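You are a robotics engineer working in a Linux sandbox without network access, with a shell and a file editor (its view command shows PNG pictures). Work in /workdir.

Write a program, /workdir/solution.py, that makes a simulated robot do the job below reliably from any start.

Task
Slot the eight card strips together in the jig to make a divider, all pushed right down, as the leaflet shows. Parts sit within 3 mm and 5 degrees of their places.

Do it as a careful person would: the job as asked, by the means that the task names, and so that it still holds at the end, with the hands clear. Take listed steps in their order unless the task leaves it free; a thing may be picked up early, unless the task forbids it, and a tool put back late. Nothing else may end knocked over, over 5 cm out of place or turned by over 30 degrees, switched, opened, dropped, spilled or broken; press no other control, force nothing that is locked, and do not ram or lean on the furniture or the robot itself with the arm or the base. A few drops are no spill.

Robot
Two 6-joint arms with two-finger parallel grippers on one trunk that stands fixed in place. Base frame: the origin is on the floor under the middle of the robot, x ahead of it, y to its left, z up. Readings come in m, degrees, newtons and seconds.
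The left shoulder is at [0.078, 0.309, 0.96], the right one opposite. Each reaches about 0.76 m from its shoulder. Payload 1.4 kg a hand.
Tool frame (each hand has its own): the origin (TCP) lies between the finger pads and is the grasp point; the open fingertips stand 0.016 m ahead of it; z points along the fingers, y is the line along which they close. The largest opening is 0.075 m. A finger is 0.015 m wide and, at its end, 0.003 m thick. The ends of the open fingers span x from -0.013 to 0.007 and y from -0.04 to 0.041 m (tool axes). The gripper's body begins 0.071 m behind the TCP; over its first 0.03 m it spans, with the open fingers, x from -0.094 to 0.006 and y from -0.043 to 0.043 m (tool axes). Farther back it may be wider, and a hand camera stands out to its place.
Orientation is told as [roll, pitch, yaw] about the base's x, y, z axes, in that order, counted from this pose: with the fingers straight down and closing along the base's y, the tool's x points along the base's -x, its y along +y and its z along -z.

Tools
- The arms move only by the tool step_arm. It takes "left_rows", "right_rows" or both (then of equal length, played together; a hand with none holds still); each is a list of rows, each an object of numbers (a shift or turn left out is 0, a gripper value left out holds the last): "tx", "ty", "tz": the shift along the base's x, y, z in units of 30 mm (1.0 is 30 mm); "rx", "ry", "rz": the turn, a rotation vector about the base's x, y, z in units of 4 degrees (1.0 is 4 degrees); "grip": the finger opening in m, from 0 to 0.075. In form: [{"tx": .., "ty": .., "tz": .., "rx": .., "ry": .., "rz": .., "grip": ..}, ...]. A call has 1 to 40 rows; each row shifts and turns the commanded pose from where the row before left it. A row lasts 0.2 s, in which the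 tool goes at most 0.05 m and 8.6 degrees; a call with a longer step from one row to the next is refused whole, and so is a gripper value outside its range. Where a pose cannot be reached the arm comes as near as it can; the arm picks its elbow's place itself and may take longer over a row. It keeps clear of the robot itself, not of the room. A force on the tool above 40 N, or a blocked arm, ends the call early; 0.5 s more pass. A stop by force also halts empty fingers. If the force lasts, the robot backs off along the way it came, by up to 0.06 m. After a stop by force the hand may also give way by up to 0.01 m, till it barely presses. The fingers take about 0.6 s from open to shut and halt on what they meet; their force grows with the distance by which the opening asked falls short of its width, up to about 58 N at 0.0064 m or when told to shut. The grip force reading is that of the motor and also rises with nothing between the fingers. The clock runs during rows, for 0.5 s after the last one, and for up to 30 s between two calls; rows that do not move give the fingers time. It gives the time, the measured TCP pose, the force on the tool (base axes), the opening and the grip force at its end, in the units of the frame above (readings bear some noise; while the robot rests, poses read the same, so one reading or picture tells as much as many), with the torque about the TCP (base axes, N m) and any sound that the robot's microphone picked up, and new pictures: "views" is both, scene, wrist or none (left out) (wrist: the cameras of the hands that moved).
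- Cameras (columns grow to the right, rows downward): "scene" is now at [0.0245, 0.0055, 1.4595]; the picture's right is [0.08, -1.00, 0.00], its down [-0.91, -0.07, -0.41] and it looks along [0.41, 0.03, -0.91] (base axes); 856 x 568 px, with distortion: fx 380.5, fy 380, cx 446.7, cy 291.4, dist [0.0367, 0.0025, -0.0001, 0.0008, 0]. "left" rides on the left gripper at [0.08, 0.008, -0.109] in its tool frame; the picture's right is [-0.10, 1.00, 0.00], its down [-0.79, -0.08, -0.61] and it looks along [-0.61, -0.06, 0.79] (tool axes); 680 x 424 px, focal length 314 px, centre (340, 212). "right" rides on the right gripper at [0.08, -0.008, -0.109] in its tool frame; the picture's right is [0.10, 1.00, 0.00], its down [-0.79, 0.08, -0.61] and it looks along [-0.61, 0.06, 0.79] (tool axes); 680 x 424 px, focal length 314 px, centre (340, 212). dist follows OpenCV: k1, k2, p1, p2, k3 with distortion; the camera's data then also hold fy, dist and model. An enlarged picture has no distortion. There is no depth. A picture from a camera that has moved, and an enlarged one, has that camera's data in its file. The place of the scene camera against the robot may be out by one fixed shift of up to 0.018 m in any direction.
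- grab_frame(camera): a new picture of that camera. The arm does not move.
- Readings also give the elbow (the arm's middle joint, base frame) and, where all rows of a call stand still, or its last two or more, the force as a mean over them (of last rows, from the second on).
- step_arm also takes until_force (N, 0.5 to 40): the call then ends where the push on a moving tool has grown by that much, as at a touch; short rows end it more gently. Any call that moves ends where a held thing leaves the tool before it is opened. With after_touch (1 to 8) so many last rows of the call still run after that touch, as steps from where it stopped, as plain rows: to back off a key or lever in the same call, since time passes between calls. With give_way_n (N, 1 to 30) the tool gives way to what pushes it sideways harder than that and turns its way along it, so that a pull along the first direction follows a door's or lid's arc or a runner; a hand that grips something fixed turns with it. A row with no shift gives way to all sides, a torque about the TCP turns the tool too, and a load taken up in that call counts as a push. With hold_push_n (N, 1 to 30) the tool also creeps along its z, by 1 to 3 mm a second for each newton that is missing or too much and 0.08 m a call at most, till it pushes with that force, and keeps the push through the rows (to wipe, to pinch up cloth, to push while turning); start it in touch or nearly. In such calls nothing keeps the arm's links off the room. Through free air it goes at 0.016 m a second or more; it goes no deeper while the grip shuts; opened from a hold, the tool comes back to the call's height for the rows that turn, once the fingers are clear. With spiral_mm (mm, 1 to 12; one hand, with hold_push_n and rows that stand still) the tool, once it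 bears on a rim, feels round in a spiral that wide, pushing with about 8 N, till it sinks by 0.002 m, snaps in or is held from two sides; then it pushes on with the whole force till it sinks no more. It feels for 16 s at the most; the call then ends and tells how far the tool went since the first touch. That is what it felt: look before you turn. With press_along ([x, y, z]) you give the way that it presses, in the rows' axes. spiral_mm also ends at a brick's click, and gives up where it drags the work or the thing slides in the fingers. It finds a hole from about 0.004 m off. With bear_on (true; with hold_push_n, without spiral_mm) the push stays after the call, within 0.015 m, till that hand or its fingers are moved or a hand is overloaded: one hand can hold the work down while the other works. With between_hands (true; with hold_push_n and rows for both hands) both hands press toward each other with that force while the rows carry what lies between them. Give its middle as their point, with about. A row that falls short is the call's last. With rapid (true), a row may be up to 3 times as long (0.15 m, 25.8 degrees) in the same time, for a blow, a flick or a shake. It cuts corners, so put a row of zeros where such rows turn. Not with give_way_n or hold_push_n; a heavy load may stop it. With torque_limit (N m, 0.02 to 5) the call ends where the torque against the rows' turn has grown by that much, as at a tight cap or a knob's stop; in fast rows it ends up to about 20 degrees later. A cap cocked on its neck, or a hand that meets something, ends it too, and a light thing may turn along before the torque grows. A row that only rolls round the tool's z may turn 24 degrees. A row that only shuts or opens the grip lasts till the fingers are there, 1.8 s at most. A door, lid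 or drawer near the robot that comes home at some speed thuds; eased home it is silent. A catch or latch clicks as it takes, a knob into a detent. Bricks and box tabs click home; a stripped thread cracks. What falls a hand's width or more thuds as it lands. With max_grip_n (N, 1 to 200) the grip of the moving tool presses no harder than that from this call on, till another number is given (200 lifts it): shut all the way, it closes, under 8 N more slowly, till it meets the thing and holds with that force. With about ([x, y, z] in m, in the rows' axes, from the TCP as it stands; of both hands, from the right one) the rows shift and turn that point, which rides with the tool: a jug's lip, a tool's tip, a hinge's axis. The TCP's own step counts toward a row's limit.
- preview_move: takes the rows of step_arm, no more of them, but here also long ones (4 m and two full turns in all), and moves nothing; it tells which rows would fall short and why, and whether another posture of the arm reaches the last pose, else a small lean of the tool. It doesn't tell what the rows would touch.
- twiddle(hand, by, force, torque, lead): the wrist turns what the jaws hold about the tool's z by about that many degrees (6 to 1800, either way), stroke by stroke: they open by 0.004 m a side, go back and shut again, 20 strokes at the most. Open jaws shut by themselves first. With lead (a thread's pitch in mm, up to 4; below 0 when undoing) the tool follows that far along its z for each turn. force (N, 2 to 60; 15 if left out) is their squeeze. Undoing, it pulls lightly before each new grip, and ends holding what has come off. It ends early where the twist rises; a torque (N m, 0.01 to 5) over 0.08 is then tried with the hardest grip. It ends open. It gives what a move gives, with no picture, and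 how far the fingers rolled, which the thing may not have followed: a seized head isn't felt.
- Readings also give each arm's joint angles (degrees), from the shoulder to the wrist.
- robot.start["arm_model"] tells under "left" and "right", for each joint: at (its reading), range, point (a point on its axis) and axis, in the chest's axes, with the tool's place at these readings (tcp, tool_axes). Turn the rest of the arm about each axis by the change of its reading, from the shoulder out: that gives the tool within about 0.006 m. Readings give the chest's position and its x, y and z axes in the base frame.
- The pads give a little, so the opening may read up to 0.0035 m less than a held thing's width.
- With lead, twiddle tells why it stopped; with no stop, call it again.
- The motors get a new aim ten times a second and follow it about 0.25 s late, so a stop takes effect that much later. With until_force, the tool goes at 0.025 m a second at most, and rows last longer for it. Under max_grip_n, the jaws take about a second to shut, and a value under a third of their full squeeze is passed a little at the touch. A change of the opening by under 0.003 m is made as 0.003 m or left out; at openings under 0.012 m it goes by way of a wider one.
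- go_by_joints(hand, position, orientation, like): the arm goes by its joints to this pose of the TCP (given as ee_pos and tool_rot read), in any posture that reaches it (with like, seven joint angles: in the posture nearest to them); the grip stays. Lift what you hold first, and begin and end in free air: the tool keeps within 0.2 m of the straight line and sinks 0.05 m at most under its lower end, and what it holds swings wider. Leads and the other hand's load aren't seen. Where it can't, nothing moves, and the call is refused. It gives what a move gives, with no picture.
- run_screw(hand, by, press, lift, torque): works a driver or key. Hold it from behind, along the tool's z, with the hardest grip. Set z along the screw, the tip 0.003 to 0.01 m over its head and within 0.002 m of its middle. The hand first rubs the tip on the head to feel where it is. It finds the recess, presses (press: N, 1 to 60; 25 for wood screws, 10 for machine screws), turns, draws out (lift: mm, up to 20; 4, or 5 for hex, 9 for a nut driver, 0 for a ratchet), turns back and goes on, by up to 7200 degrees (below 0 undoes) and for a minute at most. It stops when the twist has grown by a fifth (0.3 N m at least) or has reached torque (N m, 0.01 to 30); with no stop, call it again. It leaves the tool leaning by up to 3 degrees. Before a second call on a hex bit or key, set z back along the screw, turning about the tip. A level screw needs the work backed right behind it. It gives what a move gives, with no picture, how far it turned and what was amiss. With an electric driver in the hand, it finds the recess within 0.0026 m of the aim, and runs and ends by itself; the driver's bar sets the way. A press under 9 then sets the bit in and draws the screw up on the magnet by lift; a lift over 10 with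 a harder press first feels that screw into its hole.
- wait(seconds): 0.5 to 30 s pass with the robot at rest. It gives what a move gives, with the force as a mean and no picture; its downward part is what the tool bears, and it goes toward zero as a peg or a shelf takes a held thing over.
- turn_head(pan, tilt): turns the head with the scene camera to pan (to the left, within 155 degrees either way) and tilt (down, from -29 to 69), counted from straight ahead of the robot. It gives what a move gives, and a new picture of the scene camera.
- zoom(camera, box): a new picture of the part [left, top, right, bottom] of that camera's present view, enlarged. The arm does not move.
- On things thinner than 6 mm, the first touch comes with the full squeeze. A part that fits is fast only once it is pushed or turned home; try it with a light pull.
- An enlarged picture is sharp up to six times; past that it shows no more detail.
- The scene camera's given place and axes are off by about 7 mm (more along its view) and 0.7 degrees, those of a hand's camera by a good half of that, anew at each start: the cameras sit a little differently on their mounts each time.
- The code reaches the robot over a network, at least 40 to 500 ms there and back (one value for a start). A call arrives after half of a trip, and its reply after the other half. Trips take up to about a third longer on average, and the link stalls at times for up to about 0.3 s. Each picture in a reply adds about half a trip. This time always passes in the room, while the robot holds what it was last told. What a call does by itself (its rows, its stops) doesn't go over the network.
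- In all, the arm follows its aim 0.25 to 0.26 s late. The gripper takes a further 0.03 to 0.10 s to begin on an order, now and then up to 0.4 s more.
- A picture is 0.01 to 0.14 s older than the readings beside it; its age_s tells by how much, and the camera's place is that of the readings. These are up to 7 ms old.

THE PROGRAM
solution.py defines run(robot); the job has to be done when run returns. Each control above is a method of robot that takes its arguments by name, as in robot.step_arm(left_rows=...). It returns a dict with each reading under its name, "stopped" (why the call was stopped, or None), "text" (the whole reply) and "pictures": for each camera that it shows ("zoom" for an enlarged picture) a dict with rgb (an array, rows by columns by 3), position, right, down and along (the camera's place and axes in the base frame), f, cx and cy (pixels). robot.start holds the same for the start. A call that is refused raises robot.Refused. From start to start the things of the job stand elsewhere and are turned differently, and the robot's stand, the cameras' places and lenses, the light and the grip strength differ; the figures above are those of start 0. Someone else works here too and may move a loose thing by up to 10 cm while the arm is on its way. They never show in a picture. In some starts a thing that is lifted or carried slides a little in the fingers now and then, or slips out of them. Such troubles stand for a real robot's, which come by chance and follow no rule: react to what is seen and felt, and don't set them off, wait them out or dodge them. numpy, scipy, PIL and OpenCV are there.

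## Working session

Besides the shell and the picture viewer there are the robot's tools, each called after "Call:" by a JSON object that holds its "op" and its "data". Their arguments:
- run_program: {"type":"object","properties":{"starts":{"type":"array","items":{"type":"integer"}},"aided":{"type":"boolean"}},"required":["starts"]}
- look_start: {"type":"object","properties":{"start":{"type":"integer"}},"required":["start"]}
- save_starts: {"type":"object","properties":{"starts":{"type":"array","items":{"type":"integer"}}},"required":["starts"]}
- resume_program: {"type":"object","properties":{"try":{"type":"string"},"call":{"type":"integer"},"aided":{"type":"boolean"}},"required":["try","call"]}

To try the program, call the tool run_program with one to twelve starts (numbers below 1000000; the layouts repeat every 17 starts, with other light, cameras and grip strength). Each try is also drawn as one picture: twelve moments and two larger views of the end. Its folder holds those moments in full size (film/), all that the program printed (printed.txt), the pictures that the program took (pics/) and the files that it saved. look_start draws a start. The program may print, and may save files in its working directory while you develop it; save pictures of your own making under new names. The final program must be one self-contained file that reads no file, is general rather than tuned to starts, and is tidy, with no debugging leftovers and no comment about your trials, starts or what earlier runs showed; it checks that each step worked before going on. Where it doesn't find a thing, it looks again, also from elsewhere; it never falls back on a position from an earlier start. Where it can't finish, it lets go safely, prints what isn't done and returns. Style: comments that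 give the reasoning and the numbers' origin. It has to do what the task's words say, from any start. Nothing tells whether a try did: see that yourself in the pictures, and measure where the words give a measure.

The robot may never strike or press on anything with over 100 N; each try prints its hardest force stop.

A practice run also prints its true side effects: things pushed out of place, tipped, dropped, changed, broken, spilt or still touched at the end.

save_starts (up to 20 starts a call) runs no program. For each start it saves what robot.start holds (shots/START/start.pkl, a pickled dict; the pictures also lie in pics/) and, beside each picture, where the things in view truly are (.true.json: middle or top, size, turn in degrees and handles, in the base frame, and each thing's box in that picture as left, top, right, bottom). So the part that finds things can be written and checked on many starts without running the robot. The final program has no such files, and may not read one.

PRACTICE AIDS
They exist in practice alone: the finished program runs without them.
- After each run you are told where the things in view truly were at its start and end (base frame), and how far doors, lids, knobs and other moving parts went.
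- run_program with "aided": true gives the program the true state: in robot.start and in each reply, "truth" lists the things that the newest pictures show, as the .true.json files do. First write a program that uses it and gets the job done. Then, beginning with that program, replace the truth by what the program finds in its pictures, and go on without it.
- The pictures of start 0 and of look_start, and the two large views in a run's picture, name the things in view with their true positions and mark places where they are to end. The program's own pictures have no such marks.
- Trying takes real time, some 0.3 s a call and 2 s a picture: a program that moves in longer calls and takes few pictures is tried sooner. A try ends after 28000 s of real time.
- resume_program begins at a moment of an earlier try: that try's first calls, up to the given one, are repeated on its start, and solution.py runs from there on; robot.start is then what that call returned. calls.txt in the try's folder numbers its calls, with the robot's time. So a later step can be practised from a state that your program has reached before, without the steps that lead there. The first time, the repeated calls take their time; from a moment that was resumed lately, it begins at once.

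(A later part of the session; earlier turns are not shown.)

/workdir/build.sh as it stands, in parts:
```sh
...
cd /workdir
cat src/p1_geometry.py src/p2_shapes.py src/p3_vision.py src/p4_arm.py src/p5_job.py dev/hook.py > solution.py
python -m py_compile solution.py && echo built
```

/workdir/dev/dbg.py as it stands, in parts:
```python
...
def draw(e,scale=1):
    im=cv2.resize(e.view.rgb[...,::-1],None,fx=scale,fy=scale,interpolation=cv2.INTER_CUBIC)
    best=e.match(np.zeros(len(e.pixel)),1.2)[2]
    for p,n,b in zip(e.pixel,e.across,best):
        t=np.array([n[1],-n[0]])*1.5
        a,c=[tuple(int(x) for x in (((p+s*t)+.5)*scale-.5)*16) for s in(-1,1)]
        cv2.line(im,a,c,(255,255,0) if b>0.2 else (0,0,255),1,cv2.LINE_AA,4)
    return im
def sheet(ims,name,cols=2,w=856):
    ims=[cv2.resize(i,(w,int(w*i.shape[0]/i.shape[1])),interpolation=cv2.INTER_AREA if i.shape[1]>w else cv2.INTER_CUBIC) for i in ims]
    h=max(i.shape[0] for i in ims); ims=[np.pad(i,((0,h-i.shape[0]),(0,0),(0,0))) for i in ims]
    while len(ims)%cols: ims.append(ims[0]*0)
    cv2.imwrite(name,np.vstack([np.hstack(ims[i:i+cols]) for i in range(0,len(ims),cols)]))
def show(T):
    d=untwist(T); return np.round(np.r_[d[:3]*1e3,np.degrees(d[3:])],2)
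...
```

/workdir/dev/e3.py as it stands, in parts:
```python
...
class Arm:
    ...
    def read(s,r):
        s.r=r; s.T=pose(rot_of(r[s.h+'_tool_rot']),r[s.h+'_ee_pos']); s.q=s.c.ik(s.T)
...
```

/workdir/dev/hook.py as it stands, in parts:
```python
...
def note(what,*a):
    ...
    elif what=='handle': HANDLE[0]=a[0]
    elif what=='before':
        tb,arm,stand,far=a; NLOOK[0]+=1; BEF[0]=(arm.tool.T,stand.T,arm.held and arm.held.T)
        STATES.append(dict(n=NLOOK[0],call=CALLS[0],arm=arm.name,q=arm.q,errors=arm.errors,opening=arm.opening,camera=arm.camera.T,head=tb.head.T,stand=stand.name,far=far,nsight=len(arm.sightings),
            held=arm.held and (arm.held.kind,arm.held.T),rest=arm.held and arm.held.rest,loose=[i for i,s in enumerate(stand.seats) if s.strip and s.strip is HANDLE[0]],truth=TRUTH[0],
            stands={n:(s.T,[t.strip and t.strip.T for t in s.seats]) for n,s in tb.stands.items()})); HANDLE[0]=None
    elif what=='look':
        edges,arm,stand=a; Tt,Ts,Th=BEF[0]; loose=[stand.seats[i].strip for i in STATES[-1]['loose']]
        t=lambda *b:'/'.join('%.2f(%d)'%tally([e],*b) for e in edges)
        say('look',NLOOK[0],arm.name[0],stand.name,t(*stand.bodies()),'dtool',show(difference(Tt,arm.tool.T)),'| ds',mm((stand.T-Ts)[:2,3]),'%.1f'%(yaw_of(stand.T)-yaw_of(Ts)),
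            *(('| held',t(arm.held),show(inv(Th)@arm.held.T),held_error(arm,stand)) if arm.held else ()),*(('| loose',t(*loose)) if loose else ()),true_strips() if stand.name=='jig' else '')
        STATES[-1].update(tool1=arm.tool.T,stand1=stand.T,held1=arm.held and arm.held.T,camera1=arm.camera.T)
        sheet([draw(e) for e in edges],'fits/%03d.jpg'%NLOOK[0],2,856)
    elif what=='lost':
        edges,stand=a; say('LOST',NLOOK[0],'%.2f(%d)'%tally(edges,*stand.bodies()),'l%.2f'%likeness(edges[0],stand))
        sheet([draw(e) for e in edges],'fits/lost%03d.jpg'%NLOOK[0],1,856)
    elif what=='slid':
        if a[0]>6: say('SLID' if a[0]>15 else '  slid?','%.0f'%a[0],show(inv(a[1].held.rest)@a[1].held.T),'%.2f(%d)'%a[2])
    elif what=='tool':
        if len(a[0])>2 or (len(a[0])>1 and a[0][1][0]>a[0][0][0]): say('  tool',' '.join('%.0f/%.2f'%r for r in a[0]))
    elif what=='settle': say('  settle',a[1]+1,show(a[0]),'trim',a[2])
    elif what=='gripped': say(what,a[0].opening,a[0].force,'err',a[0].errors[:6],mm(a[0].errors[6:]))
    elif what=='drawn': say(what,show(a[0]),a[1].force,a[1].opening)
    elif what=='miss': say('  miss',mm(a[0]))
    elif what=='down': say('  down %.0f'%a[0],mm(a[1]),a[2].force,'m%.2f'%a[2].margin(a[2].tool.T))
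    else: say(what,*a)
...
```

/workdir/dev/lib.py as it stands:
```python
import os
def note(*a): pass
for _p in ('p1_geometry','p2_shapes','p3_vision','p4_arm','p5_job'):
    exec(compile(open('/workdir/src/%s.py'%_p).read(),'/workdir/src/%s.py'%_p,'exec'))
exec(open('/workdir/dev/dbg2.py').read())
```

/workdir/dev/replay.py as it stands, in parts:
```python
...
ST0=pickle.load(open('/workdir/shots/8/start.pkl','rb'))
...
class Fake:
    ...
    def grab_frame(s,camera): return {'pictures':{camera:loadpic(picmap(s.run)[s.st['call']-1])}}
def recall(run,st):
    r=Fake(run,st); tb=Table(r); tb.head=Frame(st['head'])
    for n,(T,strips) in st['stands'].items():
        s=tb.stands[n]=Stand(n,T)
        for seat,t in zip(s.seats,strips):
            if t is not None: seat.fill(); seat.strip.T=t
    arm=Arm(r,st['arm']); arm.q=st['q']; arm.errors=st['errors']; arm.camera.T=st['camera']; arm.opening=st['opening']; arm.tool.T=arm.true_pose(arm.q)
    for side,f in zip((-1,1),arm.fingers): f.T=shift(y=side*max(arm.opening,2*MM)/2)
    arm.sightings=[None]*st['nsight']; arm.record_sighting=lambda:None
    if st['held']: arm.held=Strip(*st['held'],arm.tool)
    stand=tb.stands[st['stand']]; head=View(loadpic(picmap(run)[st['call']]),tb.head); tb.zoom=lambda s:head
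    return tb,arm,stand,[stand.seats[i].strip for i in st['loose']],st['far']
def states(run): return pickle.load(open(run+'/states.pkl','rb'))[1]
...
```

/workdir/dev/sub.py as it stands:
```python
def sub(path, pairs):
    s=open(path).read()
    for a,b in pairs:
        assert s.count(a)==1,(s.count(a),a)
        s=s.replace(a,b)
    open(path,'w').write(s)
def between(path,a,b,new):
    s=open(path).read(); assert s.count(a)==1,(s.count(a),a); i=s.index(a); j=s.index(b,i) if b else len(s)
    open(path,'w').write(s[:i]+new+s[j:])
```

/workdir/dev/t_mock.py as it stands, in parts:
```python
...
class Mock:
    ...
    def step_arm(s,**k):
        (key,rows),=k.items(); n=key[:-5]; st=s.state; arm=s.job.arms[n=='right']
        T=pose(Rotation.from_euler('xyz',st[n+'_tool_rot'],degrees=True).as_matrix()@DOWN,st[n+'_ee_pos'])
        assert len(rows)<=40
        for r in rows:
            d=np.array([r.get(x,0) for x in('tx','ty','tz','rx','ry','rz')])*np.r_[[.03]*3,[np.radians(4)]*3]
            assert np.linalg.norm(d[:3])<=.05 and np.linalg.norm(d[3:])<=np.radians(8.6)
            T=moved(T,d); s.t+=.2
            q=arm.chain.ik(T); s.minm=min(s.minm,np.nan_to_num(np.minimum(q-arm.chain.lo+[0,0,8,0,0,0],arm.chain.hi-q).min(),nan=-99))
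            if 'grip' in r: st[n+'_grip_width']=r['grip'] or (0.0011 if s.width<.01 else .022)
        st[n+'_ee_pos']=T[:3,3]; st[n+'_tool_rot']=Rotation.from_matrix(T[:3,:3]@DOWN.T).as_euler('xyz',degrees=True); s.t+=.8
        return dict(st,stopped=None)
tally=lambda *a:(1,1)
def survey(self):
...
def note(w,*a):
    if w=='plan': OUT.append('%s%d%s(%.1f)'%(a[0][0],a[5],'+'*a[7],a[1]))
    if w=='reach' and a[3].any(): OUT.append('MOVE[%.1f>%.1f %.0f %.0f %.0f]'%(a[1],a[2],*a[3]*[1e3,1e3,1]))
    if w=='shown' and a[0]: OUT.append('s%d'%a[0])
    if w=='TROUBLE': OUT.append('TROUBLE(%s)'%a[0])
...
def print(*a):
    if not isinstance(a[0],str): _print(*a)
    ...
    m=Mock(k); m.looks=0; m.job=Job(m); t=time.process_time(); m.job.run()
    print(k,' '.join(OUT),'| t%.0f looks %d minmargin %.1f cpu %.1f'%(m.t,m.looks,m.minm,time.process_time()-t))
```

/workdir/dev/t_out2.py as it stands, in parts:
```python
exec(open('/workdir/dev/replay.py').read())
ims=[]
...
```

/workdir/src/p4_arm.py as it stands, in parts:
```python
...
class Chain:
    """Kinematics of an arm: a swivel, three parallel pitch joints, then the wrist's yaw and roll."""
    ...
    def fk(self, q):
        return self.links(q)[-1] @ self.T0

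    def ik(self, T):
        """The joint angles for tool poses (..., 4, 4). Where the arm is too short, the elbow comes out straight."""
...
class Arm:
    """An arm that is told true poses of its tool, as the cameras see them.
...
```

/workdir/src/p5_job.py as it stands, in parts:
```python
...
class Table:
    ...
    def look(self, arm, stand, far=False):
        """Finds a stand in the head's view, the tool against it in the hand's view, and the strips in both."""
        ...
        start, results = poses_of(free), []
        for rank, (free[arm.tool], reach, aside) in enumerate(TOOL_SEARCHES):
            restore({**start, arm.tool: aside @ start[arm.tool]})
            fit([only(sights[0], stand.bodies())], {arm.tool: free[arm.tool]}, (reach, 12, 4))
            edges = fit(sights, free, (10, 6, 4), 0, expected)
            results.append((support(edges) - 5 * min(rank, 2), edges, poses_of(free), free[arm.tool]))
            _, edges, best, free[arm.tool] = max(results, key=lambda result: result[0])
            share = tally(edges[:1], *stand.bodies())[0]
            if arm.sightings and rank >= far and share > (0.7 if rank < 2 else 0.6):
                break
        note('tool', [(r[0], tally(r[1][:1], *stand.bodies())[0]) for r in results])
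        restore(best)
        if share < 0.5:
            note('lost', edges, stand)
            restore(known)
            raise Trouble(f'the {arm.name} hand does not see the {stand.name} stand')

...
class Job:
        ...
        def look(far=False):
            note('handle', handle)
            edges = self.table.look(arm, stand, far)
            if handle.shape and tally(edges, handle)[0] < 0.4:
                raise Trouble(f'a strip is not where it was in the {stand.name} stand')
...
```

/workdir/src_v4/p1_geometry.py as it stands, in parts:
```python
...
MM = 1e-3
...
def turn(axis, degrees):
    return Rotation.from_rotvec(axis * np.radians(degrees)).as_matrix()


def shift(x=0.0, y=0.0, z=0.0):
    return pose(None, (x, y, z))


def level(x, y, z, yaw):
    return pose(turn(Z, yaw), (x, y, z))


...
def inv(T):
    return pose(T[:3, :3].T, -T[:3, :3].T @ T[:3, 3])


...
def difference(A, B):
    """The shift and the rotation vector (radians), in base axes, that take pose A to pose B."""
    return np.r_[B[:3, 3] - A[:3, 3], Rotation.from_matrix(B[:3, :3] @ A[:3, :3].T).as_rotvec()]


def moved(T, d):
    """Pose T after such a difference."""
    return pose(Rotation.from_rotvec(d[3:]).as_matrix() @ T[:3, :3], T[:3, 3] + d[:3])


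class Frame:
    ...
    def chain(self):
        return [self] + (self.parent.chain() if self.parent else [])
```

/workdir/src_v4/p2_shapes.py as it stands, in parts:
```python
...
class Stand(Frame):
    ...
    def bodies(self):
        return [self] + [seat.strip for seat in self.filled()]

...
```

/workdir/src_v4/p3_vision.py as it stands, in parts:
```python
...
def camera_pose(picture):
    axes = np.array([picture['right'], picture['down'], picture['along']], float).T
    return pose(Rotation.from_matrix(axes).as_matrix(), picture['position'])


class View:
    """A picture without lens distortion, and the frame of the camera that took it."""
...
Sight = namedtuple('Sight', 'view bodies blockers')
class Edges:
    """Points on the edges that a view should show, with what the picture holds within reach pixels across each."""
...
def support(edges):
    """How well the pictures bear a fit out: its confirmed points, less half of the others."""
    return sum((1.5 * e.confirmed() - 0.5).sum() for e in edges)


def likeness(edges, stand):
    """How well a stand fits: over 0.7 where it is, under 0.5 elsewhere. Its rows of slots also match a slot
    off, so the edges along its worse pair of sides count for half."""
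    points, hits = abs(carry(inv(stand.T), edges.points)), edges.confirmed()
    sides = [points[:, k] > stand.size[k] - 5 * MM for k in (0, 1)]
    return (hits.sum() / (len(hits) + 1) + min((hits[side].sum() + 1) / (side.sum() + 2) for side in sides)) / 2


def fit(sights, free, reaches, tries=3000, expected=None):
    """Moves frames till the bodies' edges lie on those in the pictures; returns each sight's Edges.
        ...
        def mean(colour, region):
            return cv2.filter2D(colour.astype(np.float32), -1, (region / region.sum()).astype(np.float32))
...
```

```bash
cd /workdir && cat > /tmp/e.py <<'E'
exec(open('dev/sub.py').read())
sub('src/p5_job.py',[("share > (0.7 if rank < 2 else 0.6):","share > 0.7:")])
sub('dev/replay.py',[("arm.record_sighting=lambda:None","arm.record_sighting=arm.come_to_rest=lambda:None")])
sub('dev/t_mock.py',[("tally=lambda","    def wait(s,seconds): s.t+=seconds; return dict(s.state,stopped=None)\ntally=lambda"),("OUT.append('s%d'%a[0])","0"),("np.nan_to_num(np.minimum(q-arm.chain.lo+[0,0,8,0,0,0],arm.chain.hi-q).min(),nan=-99)","np.minimum(q-arm.chain.lo+[0,0,10,0,0,0],arm.chain.hi-q).min()")])
E
python /tmp/e.py; cat > dev/t_re.py <<'E'
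exec(open('/workdir/dev/replay.py').read())
def note(w,*a):
    if w=='tool': print('  tool',' '.join('%.0f/%.2f'%r for r in a[0]))
    if w=='lost': print('  lost',tally(a[0],*a[1].bodies()),likeness(a[0][0],a[1]))
    if w=='slid' and a[0]>6: print('  slid %.0f'%a[0],a[2])
for spec in sys.argv[1:]:
    run,n=spec.split(':'); run='runs/'+run; st=states(run)[int(n)-1]
    tb,arm,stand,_,far=recall(run,st); T0=arm.tool.T; t=time.process_time()
    try:
        e=tb.look(arm,stand,far); print(spec,'ok',[('%.2f(%d)'%tally([x],*stand.bodies())) for x in e],show(difference(T0,arm.tool.T)),'l%.2f'%likeness(e[1],stand),'cpu %.1f'%(time.process_time()-t))
        sheet([draw(x) for x in e],'view/re_%s.jpg'%spec.replace(':','_'),2,700)
    except Trouble as tr: print(spec,tr)
E
export OMP_NUM_THREADS=1; grep -n "LOST\|look" runs/016_start48/log.txt | head -8| cut -c1-150; python dev/t_re.py 016_start48:3 016_start48:4 016_start34:6 016_start34:8 016_start34:1 016_start46:1 016_start46:3 & python dev/t_mock.py 0.005 | cut -c1-190; wait
```

```text
9:[8 16] look 1 r jig 0.96(203)/0.92(632) dtool 8.9 4.8 1.0 0.6 0.3 -1.8 | ds [-0.1,-0.0] -0.0 
10:[11 22] look 2 r grey 0.91(551)/0.96(1166) dtool 5.3 0.0 -1.7 0.6 -0.3 0.0 | ds [-0.0,0.2] 0.0 
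12:[15 36] LOST 3 0.57(850) l0.19
22:[23 57] LOST 4 0.57(839) l0.12
32:[31 78] LOST 5 0.57(850) l0.12
42:[39 99] LOST 6 0.57(843) l0.12
52:[47 120] LOST 7 0.59(842) l0.14
  tool 324/0.05 321/0.11 322/0.11 250/0.10 322/0.10 288/0.08 252/0.11 452/0.32 324/0.05 284/0.12 292/0.01
  lost (np.float64(0.6832151300236406), 846) 0.3103174603174603
016_start48:3 the left hand does not see the jig stand
  tool 322/0.05 328/0.07 314/0.09 266/0.08 344/0.11 282/0.07 241/0.10 451/0.32 301/0.04 264/0.08 326/0.07
  lost (np.float64(0.6885441527446301), 838) 0.3059988179669031
016_start48:4 the left hand does not see the jig stand
  tool 466/0.96
016_start34:6 ok ['0.96(182)', '0.85(245)'] 0.3 -0.4 0.2 -0.5 0.2 -0.3 l0.63 cpu 0.2
  tool 489/0.96
016_start34:8 ok ['0.96(185)', '0.88(251)'] 0.4 0.0 0.4 -0.6 0.2 -0.2 l0.64 cpu 0.2
  tool 369/0.33 691/0.96 684/0.95 392/0.47 684/0.95 684/0.95 684/0.95 684/0.95 684/0.95 320/0.34 503/0.61
016_start34:1 ok ['0.96(262)', '0.83(474)'] -16.7 22.1 2.0 -0.4 -2.0 -4.1 l0.60 cpu 2.1
  tool 855/0.91 836/0.89 832/0.89 547/0.47 834/0.89 832/0.89 532/0.50 483/0.32 832/0.89 832/0.89 832/0.89
016_start46:1 ok ['0.91(314)', '0.95(497)'] 3.0 5.7 -2.5 0.1 0.3 2.0 l0.93 cpu 2.1
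  tool 390/0.01 386/0.02 976/0.89 412/0.04 976/0.89 976/0.89 464/0.41 976/0.89 472/0.08 432/0.03 976/0.89
016_start46:3 ok ['0.89(417)', '0.95(588)'] -7.3 30.3 -21.9 4.8 6.7 0.7 l0.89 cpu 2.4
0 MOVE[23.3>4.1 -34 12 -22] l20(0.8) l10(0.4) l15(0.4) l15(0.4) u20(0.8) u10(0.3) u5(0.2) u10(0.2) | t451 looks 63 minmargin 6.8 cpu 0.8
1 MOVE[4.1>3.1 -34 12 22] l15(0.4) l10(0.2) l5(0.1) l0(0.0) u10(0.2) u5(0.1) u5(0.1) u0(0.1) | t477 looks 63 minmargin 6.8 cpu 0.7
2 l15(0.5) l5(0.1) l0(0.1) l0(0.1) u10(0.2) u0(0.1) u0(0.1) u0(0.1) | t437 looks 60 minmargin 3.1 cpu 0.6
3 l30(1.5) l15(0.4) l5(0.1) l5(0.1) u20(0.7) u10(0.3) u10(0.2) u5(0.1) | t416 looks 60 minmargin 6.8 cpu 0.5
4 MOVE[21.1>5.5 -76 0 46] l10(0.2) l5(0.1) l5(0.1) l0(0.1) u10(0.2) u10(0.2) u10(0.2) u5(0.1) MOVE[0.0>0.0 -76 0 46] | t511 looks 66 minmargin 6.8 cpu 0.8
5 l10(0.2) l5(0.1) l0(0.0) l0(0.0) u5(0.1) u0(0.1) u0(0.0) u0(0.0) | t418 looks 60 minmargin 6.6 cpu 0.6
6 l20(0.7) l10(0.2) l5(0.1) l5(0.1) u5(0.1) u0(0.0) u0(0.0) u0(0.0) | t433 looks 60 minmargin 6.8 cpu 0.5
7 MOVE[25.7>6.8 -43 -36 46] l15(0.4) l5(0.1) l5(0.1) l5(0.1) u30(1.4) u25(1.0) u25(1.0) u25(1.0) MOVE[0.0>0.0 -43 -36 46] | t493 looks 66 minmargin 6.8 cpu 0.7
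8 MOVE[23.5>6.0 -71 -26 -46] l10(0.2) l10(0.2) l10(0.2) l10(0.2) u20(0.7) u10(0.2) u5(0.1) u5(0.1) MOVE[0.0>0.0 -71 -26 -46] | t497 looks 66 minmargin 6.8 cpu 0.9
9 MOVE[18.5>4.3 -36 0 22] l25(1.1) l10(0.2) l5(0.1) l0(0.0) u20(0.7) u15(0.4) u10(0.2) u10(0.2) | t480 looks 63 minmargin 6.8 cpu 0.7
10 MOVE[7.7>4.4 -28 -23 -22] l5(0.0) l5(0.0) l5(0.0) l5(0.0) u30(1.8) u25(1.0) u25(1.0) u20(0.7) | t464 looks 63 minmargin 6.8 cpu 0.6
11 MOVE[8.5>4.1 -34 12 -22] l5(0.1) l0(0.1) l0(0.1) l0(0.1) u30(1.5) u20(0.7) u15(0.4) u10(0.2) | t464 looks 63 minmargin 6.9 cpu 0.6
12 l35(2.0) l30(1.4) l30(1.4) l30(1.5) u35(2.0) u25(1.0) u15(0.4) u10(0.2) | t415 looks 60 minmargin 4.2 cpu 1.1
13 l0(0.0) l0(0.0) l0(0.0) l0(0.0) u10(0.2) u5(0.1) u5(0.1) u5(0.1) | t429 looks 60 minmargin 6.8 cpu 0.5
14 MOVE[23.2>6.4 -58 49 -38] l20(0.7) l15(0.4) l10(0.2) l10(0.2) u20(0.7) u10(0.2) u10(0.2) u10(0.2) MOVE[0.0>0.0 -58 49 -38] | t496 looks 66 minmargin 6.8 cpu 0.8
15 MOVE[23.8>4.2 -34 12 -22] l25(1.2) l10(0.3) l0(0.1) l0(0.1) u15(0.5) u0(0.1) u0(0.1) u0(0.1) | t472 looks 63 minmargin 6.8 cpu 0.8
16 MOVE[9.7>5.5 -28 23 -22] l35(2.0) l35(2.0) l30(1.5) l30(1.5) u25(1.0) u20(0.7) u15(0.4) u15(0.4) | t463 looks 63 minmargin 6.8 cpu 0.9
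```

```bash
cd /workdir && cat > /tmp/t48.py <<'E'
exec(open('/workdir/dev/replay.py').read())
run='runs/016_start48'; st=states(run)[2]
tb,arm,stand,_,far=recall(run,st); T0=arm.tool.T
hand=View(tb.robot.grab_frame('left')['pictures']['left'],arm.camera)
s=Sight(hand,stand.bodies(),arm.fingers+[arm.palm])
ims=[draw(Edges(s))]
rng=np.random.default_rng(0); res=[]
for i in range(60):
    arm.tool.T=moved(T0,rng.normal(size=6)*np.r_[.035,.035,.02,np.radians([4,4,4])])
    e=fit([s],{arm.tool:(14,14,14,3,3,3)},(90,12,4)); res.append((support(e),tally(e,stand)[0],arm.tool.T))
res.sort(key=lambda r:-r[0])
for r in res[:6]: print('%.0f %.2f'%r[:2],show(difference(T0,r[2])))
arm.tool.T=res[0][2]; ims.append(draw(Edges(s))); sheet(ims,'view/o.jpg',2,680); print(arm.q)
E
OMP_NUM_THREADS=1 python /tmp/t48.py; for f in runs/01[0-6]*/log.txt; do grep -E "look (1|3) " $f | sed 's/.*dtool//; s/|.*//' ; done | awk '{d=sqrt($1*$1+$2*$2+$3*$3); a=sqrt($4*$4+$5*$5+$6*$6); printf "%.0f/%.1f ",d,a}'
```

```text
230 0.89 -8.5 52.2 -48.1 8.7 13.6 1.3
148 0.69 -10.3 54.8 -45.9 7.8 12.6 1.4
56 0.49 -39.4 58.5 -19.2 7.7 13.4 1.1
8 0.35 -26.2 65.2 -22.7 7.5 6.7 4.4
-0 0.33 -30.4 77.5 -14.4 4.2 6.6 3.8
-1 0.33 -70.0 65.8 -5.5 6.0 5.9 4.7
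[37.06 60.07 32.66 68.27 90.02  0.06]
25/4.6 2/0.5 28/1.5 1/0.2 16/6.2 28/4.7 9/1.3 8/5.0 23/4.2 24/1.9 17/1.4 19/4.3 14/4.2 11/0.6 19/1.7 23/5.8 18/4.0 18/2.0 30/3.3 23/1.6 11/3.6 16/3.0 19/1.4 21/4.0 17/2.7 19/2.9 13/4.1 25/4.8 28/4.3 13/2.8 6/7.7 8/4.9 22/2.8 25/1.4 28/4.6 25/2.0 9/3.7 6/0.3 24/5.4 25/2.8 8/3.4 10/3.1 26/0.9 28/4.0 12/2.4 14/3.1 8/3.2 17/4.7 32/3.8 23/3.8 7/2.0 38/8.3 11/1.8 14/3.1 10/1.9 13/2.4 12/0.5 
```

View /workdir/view/o.jpg

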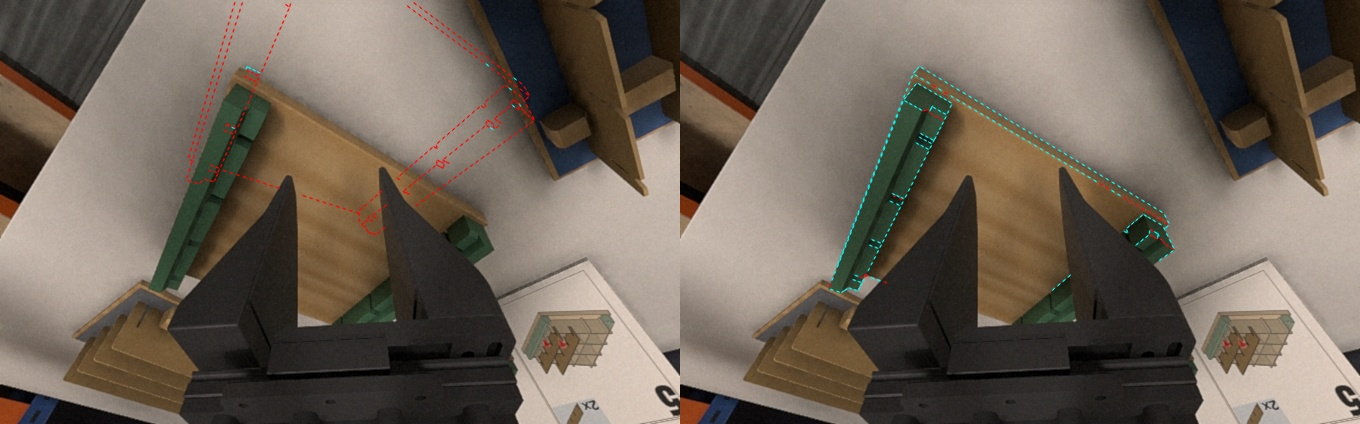

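```bash
cd /workdir && cat > /tmp/t48.py <<'E'
exec(open('/workdir/dev/replay.py').read())
for run in ('runs/016_start48','runs/016_start46'):
    S=states(run)
    for st in S[2:5] if '48' in run else [s for s in S if s['arm']=='left'][:40:2]:
        tb,arm,stand,_,far=recall(run,st)
        pic=tb.robot.grab_frame('left')['pictures']['left']; C=camera_pose(pic)
        nominal=inv(Arm(tb.robot,'left').read)@camera_pose(ST0['pictures']['left'])
        read=C@inv(nominal)
        print(st['n'],st['stand'],np.round(st['q']),'pic-read',np.round(np.linalg.norm(difference(arm.chain.fk(st['q']),read)[:3])*1e3,1),'| dq',arm.chain.ik(st['tool1'])-st['q'] if 'tool1' in st else '')
E
OMP_NUM_THREADS=1 python /tmp/t48.py; grep -E "look (2|4) " runs/016_start46/log.txt | cut -c1-120
```

```text
3 jig [37. 60. 33. 68. 90.  0.] pic-read 4.7 | dq 
4 jig [37. 60. 32. 68. 90.  0.] pic-read 7.3 | dq 
5 jig [37. 60. 33. 68. 90.  0.] pic-read 6.0 | dq 
3 jig [36. 62. 30. 73. 90. -0.] pic-read 1.0 | dq [-2.26  6.88 -8.57  9.92 -0.28 -1.58]
5 blue [ 3. 31. 96. 19. 92.  2.] pic-read 1.3 | dq [-1.14  4.76 -6.52  6.21 -0.75 -0.41]
7 jig [ 36.  62.  24.  70.  65. -57.] pic-read 0.6 | dq [-2.12  7.05 -4.38 10.87 -0.45 -1.83]
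9 jig [47. 61. 33. 51. 99. 15.] pic-read 1.3 | dq [ -2.49  10.73 -19.59  14.82  -1.14  -1.44]
11 jig [48. 61. 45. 40. 99. 16.] pic-read 1.2 | dq [-2.38  5.64 -9.32  9.24 -1.07 -1.59]
13 jig [48. 61. 45. 40. 99. 16.] pic-read 1.3 | dq [-2.47  5.44 -8.95  9.06 -1.28 -1.75]
15 blue [ 9. 40. 93. 18. 94.  8.] pic-read 1.7 | dq [-1.56  4.44 -6.66  6.65 -0.66 -0.72]
17 blue [ 9. 40. 93. 17. 94.  8.] pic-read 1.8 | dq [-1.54  4.47 -6.69  6.7  -0.57 -0.71]
19 jig [ 38.  53.  42.  55.  76. -31.] pic-read 10.8 | dq [-1.98  1.77 -0.12  3.7  -0.25 -0.73]
21 jig [42. 61. 44. 45. 96. 11.] pic-read 1.5 | dq [-2.19  5.83 -9.49  8.79 -0.74 -1.55]
23 jig [42. 60. 47. 42. 95. 11.] pic-read 1.4 | dq [-2.08  5.44 -8.66  8.47 -0.63 -1.55]
25 blue [15. 41. 90. 19. 96. 12.] pic-read 1.7 | dq [-1.57  4.43 -6.64  6.69 -0.61 -0.93]
27 blue [ 10.  32.  80.  48.  68. -56.] pic-read 1.0 | dq [-1.05  5.06 -6.95  6.93  0.05 -0.51]
29 blue [ 3. 36. 93. 21. 92.  2.] pic-read 1.6 | dq [-1.02  4.68 -6.83  6.65 -0.4  -0.32]
31 blue [ 3. 36. 92. 22. 92.  2.] pic-read 1.6 | dq [-1.18  4.81 -6.9   6.61 -0.65 -0.44]
33 blue [ 3. 40. 94. 17. 92.  3.] pic-read 1.5 | dq [-1.3   4.54 -6.89  6.78 -0.64 -0.4 ]
35 blue [ 4. 32. 86. 33. 91.  1.] pic-read 1.8 | dq [-0.98  5.16 -7.03  6.49 -0.65 -0.37]
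37 blue [ 3. 39. 95. 16. 92.  2.] pic-read 1.4 | dq [-1.13  4.39 -6.88  6.91 -0.58 -0.38]
39 blue [ 3. 34. 90. 27. 92.  2.] pic-read 1.4 | dq [-1.14  4.89 -7.03  6.72 -0.72 -0.48]
41 blue [ 3. 40. 95. 16. 92.  2.] pic-read 1.2 | dq [-1.26  4.49 -6.87  6.83 -0.72 -0.42]
[12 29] look 2 r grey 0.87(543)/0.97(1137) dtool -3.2 1.2 0.1 0.8 -0.2 0.3 | ds [-0.0,0.1] 0.0 
[19 47] look 4 l blue 0.91(464)/0.97(1252) dtool 21.9 -11.4 13.5 -0.5 -3.0 -0.0 | ds [-0.0,-0.1] -0.0 
```

```bash
cd /workdir && sed -n 10,17p runs/016_start48/calls.txt; cat src/p1_geometry.py src/p2_shapes.py src/p3_vision.py src/p4_arm.py > solution.py; cat >> solution.py <<'E'

def run(robot):
    import pickle
    np.set_printoptions(precision=1,suppress=True)
    out=open('log.txt','w',buffering=1)
    r=robot.start; print(r['text'][:900],file=out)
    for k in range(7):
        if k in (0,1,3,6):
            p=robot.grab_frame(camera='left')['pictures']['left']; print('pic',np.array(p['position'])*1e3,p.get('age_s'),file=out)
        r=robot.wait(seconds=.5)
        print(r['time'],np.array(r['left_ee_pos'])*1e3,r['left_tool_rot'],r['left_joint angles'],r['left_wrist_force'],file=out)
E
python -c "
import pickle; s=pickle.load(open('shots/8/start.pkl','rb')); print(s['arm_model']['left']['range'])"
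```

```text
10 22.1 s grab_frame
11 22.5 s zoom
12 29.1 s step_arm
13 35.5 s step_arm
14 35.8 s grab_frame
15 36.3 s zoom
16 44.1 s step_arm
17 44.4 s grab_frame
[[-148.0, 173.0], [-88.0, 118.0], [0.0, 0.0], [2.0, 175.0], [-88.0, 88.0], [2.0, 178.0], [-118.0, 118.0]]
```

Call:
{"op": "resume_program", "data": {"try": "016_start48", "call": 13}}

```text
start 48: the program ran to its end; ended at 47 s after 11 calls; force stops 0; side effects: none; picture: runs/018_start48/film.png
truly, at the start (base frame, m): 
truly, at the end (base frame, m):
```

```bash
cd /workdir && cat runs/018_start48/log.txt | cut -c1-200; ls runs/018_start48/pics | grep png; python -c "
import cv2,glob,numpy as np
f=sorted(glob.glob('runs/018_start48/pics/*left.png'))[-4:]; print(f)
cv2.imwrite('view/o.jpg',np.hstack([cv2.resize(cv2.imread(x),None,fx=.55,fy=.55) for x in f]))"
```

```text
time: 35.5
left_ee_pos: [0.4854, -0.0211, 0.8986]
left_tool_rot: [0.0, -19.0, -37.0]
left_wrist_force: [-4.8, 3.7, -0.7]
left_ft_torque: [-0.07, -0.15, 0.02]
left_grip_width: 0.04
left_grip_force: 0.0
left_joint angles: [37.1, 60.2, 0.0, 32.5, 68.4, 90.0, 0.1]
left_elbow: [0.2591, 0.15, 1.091]
right_ee_pos: [0.2393, -0.4345, 0.997]
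right_tool_rot: [-0.3, 0.7, 1.7]
right_wrist_force: [0.2, -0.6, -0.1]
right_ft_torque: [0.01, -0.01, 0.02]
right_grip_width: 0.04
right_grip_force: 0.0
right_joint angles: [-30.5, -2.2, 0.0, 103.0, 79.6, 90.6, -32.2]
right_elbow: [0.068, -0.3053, 1.224]
left joints allow a turn about the tool's z of: [120.0, -120.0]
chest position: [0.0, -0.0, 0.9601]
chest axes: [[1.0, 0.0, 0.0], [0.0, 1.0, 0.0], [0.0, 0.0, 1.0]]
head pan, tilt: [0.0, 58.0]
pic [401.2  51.4 971.5] 0.051
37.3 [484.6 -20.9 892.1] [0.0, -18.4, -36.9] [37.1, 60.6, 0.0, 33.1, 68.0, 90.0, 0.1] [-4.6, 3.2, -1.1]
pic [401.3  51.2 970.1] 0.047
39.0 [484.7 -21.  892.2] [0.0, -18.4, -36.9] [37.1, 60.6, 0.0, 33.1, 68.0, 90.0, 0.1] [-3.4, 2.5, -1.5]
40.4 [484.8 -21.1 892.3] [0.0, -18.4, -36.9] [37.1, 60.6, 0.0, 33.0, 68.0, 90.0, 0.1] [-3.8, 3.2, -0.8]
pic [401.4  51.1 970.1] 0.024
42.1 [484.9 -21.1 892.3] [0.0, -18.4, -36.9] [37.1, 60.6, 0.0, 33.0, 68.0, 90.0, 0.1] [-3.2, 3.2, -1.5]
43.4 [484.9 -21.2 892.4] [0.0, -18.5, -36.9] [37.1, 60.6, 0.0, 33.0, 68.0, 90.0, 0.1] [-2.9, 3.9, -1.7]
44.7 [485.  -21.3 892.4] [0.0, -18.5, -36.9] [37.1, 60.6, 0.0, 32.9, 68.0, 90.0, 0.1] [-3.0, 2.9, -1.4]
pic [401.6  51.  970.2] 0.02
46.5 [485.  -21.3 892.5] [0.0, -18.5, -36.9] [37.1, 60.6, 0.0, 32.9, 68.0, 90.0, 0.1] [-3.3, 2.6, -1.2]
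020_left.png
022_left.png
025_left.png
030_left.png
['runs/018_start48/pics/020_left.png', 'runs/018_start48/pics/022_left.png', 'runs/018_start48/pics/025_left.png', 'runs/018_start48/pics/030_left.png']
```

View /workdir/view/o.jpg

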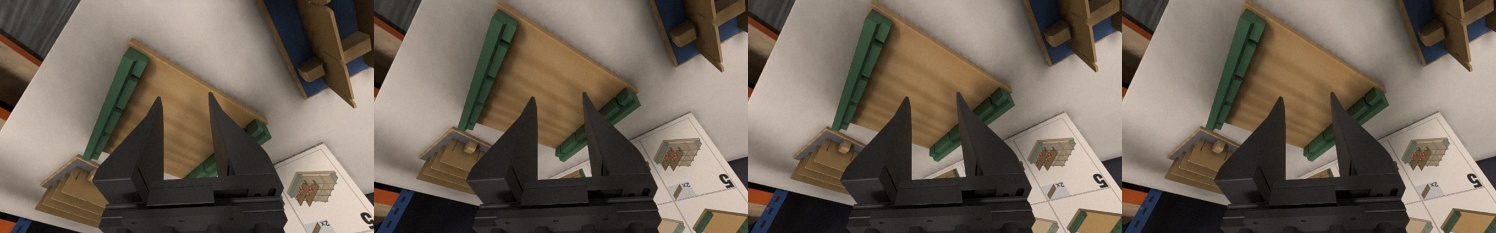

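```bash
cd /workdir && cat > /tmp/tj.py <<'E'
exec(open('/workdir/dev/replay.py').read())
L=json.load(open('dev/layouts.json'))
for run in sorted(glob.glob('runs/016_*')):
    k=int(run.split('start')[1])%17; S=states(run)
    if k in (0,3,13,14): continue
    s0=S[0]['stands']; A=np.array([s0[n][0][:2,3] for n in s0]); B=np.array([L[str(k)][n][:2] for n in s0])
    a,b=A-A.mean(0),B-B.mean(0); ang=np.degrees(np.arctan2((a[:,0]*b[:,1]-a[:,1]*b[:,0]).sum(),(a*b).sum()))
    fix=shift(*B.mean(0))@level(0,0,0,ang)@shift(*-A.mean(0))
    for name in ('left','right'):
        ch=Chain(ST0['arm_model'][name],np.array(ST0['chest position']))
        R=np.array([np.r_[s['q'],ch.ik(fix@s['tool1'])-s['q']] for s in S if s['arm']==name and 'tool1' in s])
        if len(R)<5: continue
        out=[]
        for lo,hi in ((0,30),(30,40),(40,55),(55,75),(75,130)):
            m=(R[:,2]>=lo)&(R[:,2]<hi); out.append('%5.1f %5.1f(%2d)'%(np.median(R[m,8]),np.median(R[m,7:10].sum(1)),m.sum()) if m.any() else ' '*15)
        print(run[-2:],name[0],'shift %3.0f %3.0f'%tuple((A.mean(0)-B.mean(0))*1e3),' | '.join(out))
E
OMP_NUM_THREADS=1 python /tmp/tj.py
```

```text
35 l shift   4   5                 |   1.0   0.3( 2) |   0.2   0.3(11) |   0.1   0.2( 8) |  -0.0  -0.1(10)
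35 r shift   4   5                 |                 |                 |  -0.7  -0.2(20) |   0.5  -0.4(16)
41 l shift   5   9   3.4   0.4( 1) |                 |  -1.4   0.1( 9) |  -0.7   0.0(22) |  -0.3   0.0( 6)
41 r shift   5   9  -9.8   2.2( 2) |  -7.3   1.8( 4) |  -4.5   2.0( 7) |  -3.0   1.8( 6) |  -2.4   1.6( 8)
42 l shift   7  22                 | -15.8   3.0( 3) |  -8.0   3.0(14) |  -4.8   3.1(19) |  -3.6   2.9( 8)
42 r shift   7  22                 |   5.6  -1.4( 1) |   3.9  -1.4( 5) |   3.0  -1.6(17) |   2.0  -1.5(12)
43 l shift -10   6 -12.7   2.6( 3) |  -8.3   2.3( 3) |  -5.4   2.3(12) |  -3.6   2.2( 7) |  -2.3   2.1(11)
43 r shift -10   6  -2.1   0.5( 1) |  -0.7   0.6( 1) |  -0.3   0.2(16) |  -0.3   0.1( 7) |   0.1  -0.2(10)
44 l shift  -4  -6                 |                 |  12.3  -4.6( 8) |   8.7  -4.7(23) |   5.5  -4.6( 6)
44 r shift  -4  -6  13.4  -2.6( 2) |   8.1  -1.6( 9) |   5.6  -1.6(10) |   3.7  -1.5( 1) |   2.3  -2.1( 9)
45 l shift -20   7                 |                 |   5.3  -1.8( 7) |   4.1  -2.0(22) |   2.4  -2.0(12)
45 r shift -20   7                 |  14.1  -4.4( 1) |   9.3  -4.4(11) |   6.6  -4.3(14) |   4.6  -4.3(11)
46 l shift   3   8   0.7  12.6( 2) | -18.1   7.1( 2) | -12.1   5.3(10) |                 |  -6.1   4.5(37)
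50 l shift -12   6   2.6  -0.3( 5) |   0.6   0.2(10) |   0.2   0.4(14) |                 |   0.2  -0.3( 9)
50 r shift -12   6  -9.5   2.0( 1) |  -7.8   2.0( 3) |  -4.4   2.0(14) |  -3.3   1.9(19) |  -2.6   2.0( 1)
```

```bash
cd /workdir && cat > /tmp/tk.py <<'E'
exec(open('/workdir/dev/replay.py').read())
L=json.load(open('dev/layouts.json')); D=[]
for run in sorted(glob.glob('runs/01[456]_*')):
    if not os.path.exists(run+'/states.pkl'): continue
    k=int(run.split('start')[1])%17; S=states(run)
    if not S: continue
    s0=S[0]['stands']; A=np.array([s0[n][0][:2,3] for n in s0]); B=np.array([L[str(k)][n][:2] for n in s0])
    a,b=A-A.mean(0),B-B.mean(0); ang=np.degrees(np.arctan2((a[:,0]*b[:,1]-a[:,1]*b[:,0]).sum(),(a*b).sum()))
    fix=shift(*B.mean(0))@level(0,0,0,ang)@shift(*-A.mean(0))
    for name in ('left','right'):
        ch=Chain(ST0['arm_model'][name],np.array(ST0['chest position']))
        s=[s for s in S if s['arm']==name and 'tool1' in s]
        if len(s)<10: continue
        D.append((run,name,[(ch.fk(x['q']),x['tool1'],bool(x['held'])) for x in s],fix))
        if k in (0,3,13,14) or '016' not in run: continue
        R=[]
        for x in s:
            d=difference(ch.fk(x['q']),fix@x['tool1']); p=ch.fk(x['q'])[:3,3]-ch.point[0]; Q=turn(Z,-np.degrees(np.arctan2(p[1],p[0])))
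            R.append(np.r_[Q@d[:3]*1e3,Q@np.degrees(d[3:])])
        R=np.array(R); m=np.median(R,0); print(run[-2:],name[0],'yaw%5.1f'%ang,np.round(m,1),'sd',np.round(1.48*np.median(abs(R-m),0),1))
pickle.dump(D,open('dev/sightings.pkl','wb')); print(len(D))
E
OMP_NUM_THREADS=1 python /tmp/tk.py
```

```text
35 l yaw  0.3 [-0.3 -0.5 -3.  -0.   0.2  0.2] sd [0.9 0.7 1.2 0.2 0.3 0.1]
35 r yaw  0.3 [ 1.7 -0.1 -1.6 -2.4 -0.2  3. ] sd [1.4 0.6 0.8 0.3 0.2 0.2]
41 l yaw -0.3 [ 2.3 -0.5 -2.   2.5 -0.  -2.3] sd [1.2 1.  1.2 0.3 0.1 0.2]
41 r yaw -0.3 [-1.2 -5.7 -5.  -0.9  1.8  2.4] sd [1.5 3.1 1.2 0.3 0.6 0.1]
42 l yaw  0.0 [-2.7  6.6 -3.3  1.7  3.  -2.2] sd [0.9 2.2 1.  0.2 0.4 0.1]
42 r yaw  0.0 [ 1.   3.6 -1.8 -0.  -1.5 -0.4] sd [0.3 2.2 0.7 0.2 0.1 0.1]
43 l yaw -0.0 [-0.2  3.3 -3.8  0.3  2.1 -2.1] sd [0.4 3.3 1.2 0.5 0.2 0.1]
43 r yaw -0.0 [-0.2 -0.2 -1.2 -1.7  0.1  1.4] sd [0.5 0.6 0.8 0.2 0.2 0.2]
44 l yaw  0.5 [-1.1 -8.8  2.3  1.  -4.6  1.9] sd [1.8 3.3 1.5 0.1 0.3 0.1]
44 r yaw  0.5 [-0.7  4.5  0.3  0.9 -1.3 -2.3] sd [2.4 1.7 2.  0.3 0.6 0.2]
45 l yaw -0.8 [ 0.2 -3.8 -1.6  0.1 -1.9  2.5] sd [0.5 1.8 1.  0.4 0.2 0.1]
45 r yaw -0.8 [ 1.4 11.6  2.4 -1.3 -4.  -1.5] sd [1.9 2.5 2.5 0.7 0.4 0.1]
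46 l yaw -0.0 [ -0.    1.3 -10.9  -0.3   4.6   0.5] sd [0.7 2.  1.2 0.2 0.2 0.1]
50 l yaw  0.1 [-0.8  0.4 -2.   0.9  0.2  0.2] sd [1.2 0.7 1.3 0.1 0.2 0.1]
50 r yaw  0.1 [-0.9 -2.1 -4.6  0.1  1.8  1.6] sd [0.6 2.  0.7 0.2 0.2 0.1]
35
```

```bash
cd /workdir && cat > /tmp/tm.py <<'E'
exec(open('/workdir/dev/replay.py').read())
D=pickle.load(open('dev/sightings.pkl','rb')); CH={n:Chain(ST0['arm_model'][n],np.array(ST0['chest position'])) for n in ('left','right')}
def feats(ch,R,kinds):
    q=ch.ik(R); p=R[:3,3]-ch.point[0]; Q=turn(Z,np.degrees(np.arctan2(p[1],p[0]))); O=np.zeros((3,3)); I=np.eye(3); r=np.radians(1)
    F=dict(bt=lambda:np.vstack([I,O])*MM,br=lambda:np.vstack([O,I])*r,st=lambda:np.vstack([Q,O])*MM,sr=lambda:np.vstack([O,Q])*r,tt=lambda:np.vstack([R[:3,:3],O])*MM,tr=lambda:np.vstack([O,R[:3,:3]])*r,
       j=lambda:np.array([difference(R,ch.fk(q+.1*e))/.1 for e in np.eye(6)]).T,jr=lambda:F['j']()*np.r_[0,0,0,1,1,1][:,None],jt=lambda:F['j']()*np.r_[1,1,1,0,0,0][:,None])
    return np.hstack([F[k]()*s for k,s in kinds.items()])
def test(kinds,w=20,a0=.15,a1=.7):
    E=[];E1=[]
    for run,name,S,_ in D:
        ch=CH[name]; F=[feats(ch,R,kinds) for R,_,_ in S]; Yv=[difference(R,T) for R,T,_ in S]; Qs=[ch.ik(R) for R,_,_ in S]
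        for i in range(1,len(S)):
            H=np.eye(F[0].shape[1]); g=np.zeros(len(H))
            for age,j in enumerate(range(i-1,-1,-1)):
                sd=np.r_[[MM]*3,[np.radians(.2)]*3]*(a0+a1*min(age,2)+np.linalg.norm(Qs[i]-Qs[j])/w)
                H+=F[j].T@(F[j]/sd[:,None]**2); g+=F[j].T@(Yv[j]/sd**2)
            e=Yv[i]-F[i]@np.linalg.solve(H,g); x=[np.linalg.norm(e[:3])*1e3,np.degrees(np.linalg.norm(e[3:])),np.linalg.norm(Qs[i]-Qs[i-1])]
            (E1 if i==1 else E).append(x)
    E=np.array(E);E1=np.array(E1); far=E[:,2]>25
    f=lambda A:' '.join('%.1f/%.2f'%tuple(np.percentile(A[:,:2],p,axis=0)) for p in (50,90,98))
    print(str(kinds).replace("'",'').ljust(58),'2nd',f(E1),'| far',f(E[far]),'| near',f(E[~far]))
test(dict(j=2,bt=15))
test(dict(bt=15,sr=2.5))
test(dict(bt=15,br=2.5))
test(dict(bt=15,tr=2.5))
test(dict(bt=15,st=4,sr=2.5))
test(dict(bt=15,jt=.5,jr=2))
test(dict(bt=15,st=4,sr=2,br=2,tr=1,tt=2))
test(dict(bt=15,j=.5,sr=2.5))
test(dict(bt=15,j=.5,br=2.5))
test(dict(bt=15,j=.5,tr=2.5))
test(dict(bt=15,j=.5,sr=2,br=2,tr=1))
E
OMP_NUM_THREADS=1 python /tmp/tm.py
```

```text
{j: 2, bt: 15}                                             2nd 3.5/0.44 8.4/0.84 19.8/1.96 | far 1.3/0.31 3.2/0.63 6.5/1.20 | near 0.8/0.17 1.6/0.35 2.6/0.64
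{bt: 15, sr: 2.5}                                          2nd 4.4/0.45 11.1/0.86 18.3/1.81 | far 2.3/0.37 5.9/0.98 8.9/2.06 | near 1.0/0.19 2.1/0.37 3.5/0.71
{bt: 15, br: 2.5}                                          2nd 4.4/1.22 11.1/2.33 18.3/3.30 | far 2.3/0.57 5.9/1.47 8.9/2.35 | near 1.0/0.21 2.1/0.49 3.5/0.86
{bt: 15, tr: 2.5}                                          2nd 4.4/0.42 11.1/0.82 18.3/1.82 | far 2.3/0.62 5.9/1.76 8.9/3.21 | near 1.0/0.20 2.1/0.46 3.5/0.81
{bt: 15, st: 4, sr: 2.5}                                   2nd 4.7/0.45 10.9/0.86 17.9/1.81 | far 1.7/0.37 4.2/0.98 7.3/2.06 | near 0.8/0.19 1.6/0.37 2.5/0.71
{bt: 15, jt: 0.5, jr: 2}                                   2nd 4.6/0.44 10.5/0.84 17.9/1.85 | far 1.6/0.30 4.3/0.69 7.8/1.38 | near 0.8/0.16 1.7/0.35 2.5/0.67
{bt: 15, st: 4, sr: 2, br: 2, tr: 1, tt: 2}                2nd 4.5/0.64 10.8/1.32 17.8/2.13 | far 1.5/0.32 3.9/0.84 7.3/1.83 | near 0.8/0.16 1.7/0.34 2.5/0.67
{bt: 15, j: 0.5, sr: 2.5}                                  2nd 4.6/0.45 9.8/0.86 17.5/1.82 | far 1.6/0.35 4.2/0.84 7.5/2.01 | near 0.8/0.18 1.7/0.36 2.5/0.69
{bt: 15, j: 0.5, br: 2.5}                                  2nd 4.6/1.15 9.8/1.98 17.5/2.99 | far 1.5/0.37 4.0/1.06 7.4/2.04 | near 0.8/0.17 1.7/0.35 2.5/0.68
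{bt: 15, j: 0.5, tr: 2.5}                                  2nd 4.6/0.42 9.8/0.82 17.5/1.84 | far 1.5/0.34 4.0/1.19 7.3/2.50 | near 0.8/0.17 1.7/0.34 2.6/0.61
{bt: 15, j: 0.5, sr: 2, br: 2, tr: 1}                      2nd 4.6/0.61 10.0/1.29 17.6/2.05 | far 1.6/0.31 4.2/0.78 7.6/1.74 | near 0.8/0.15 1.7/0.34 2.5/0.67
```

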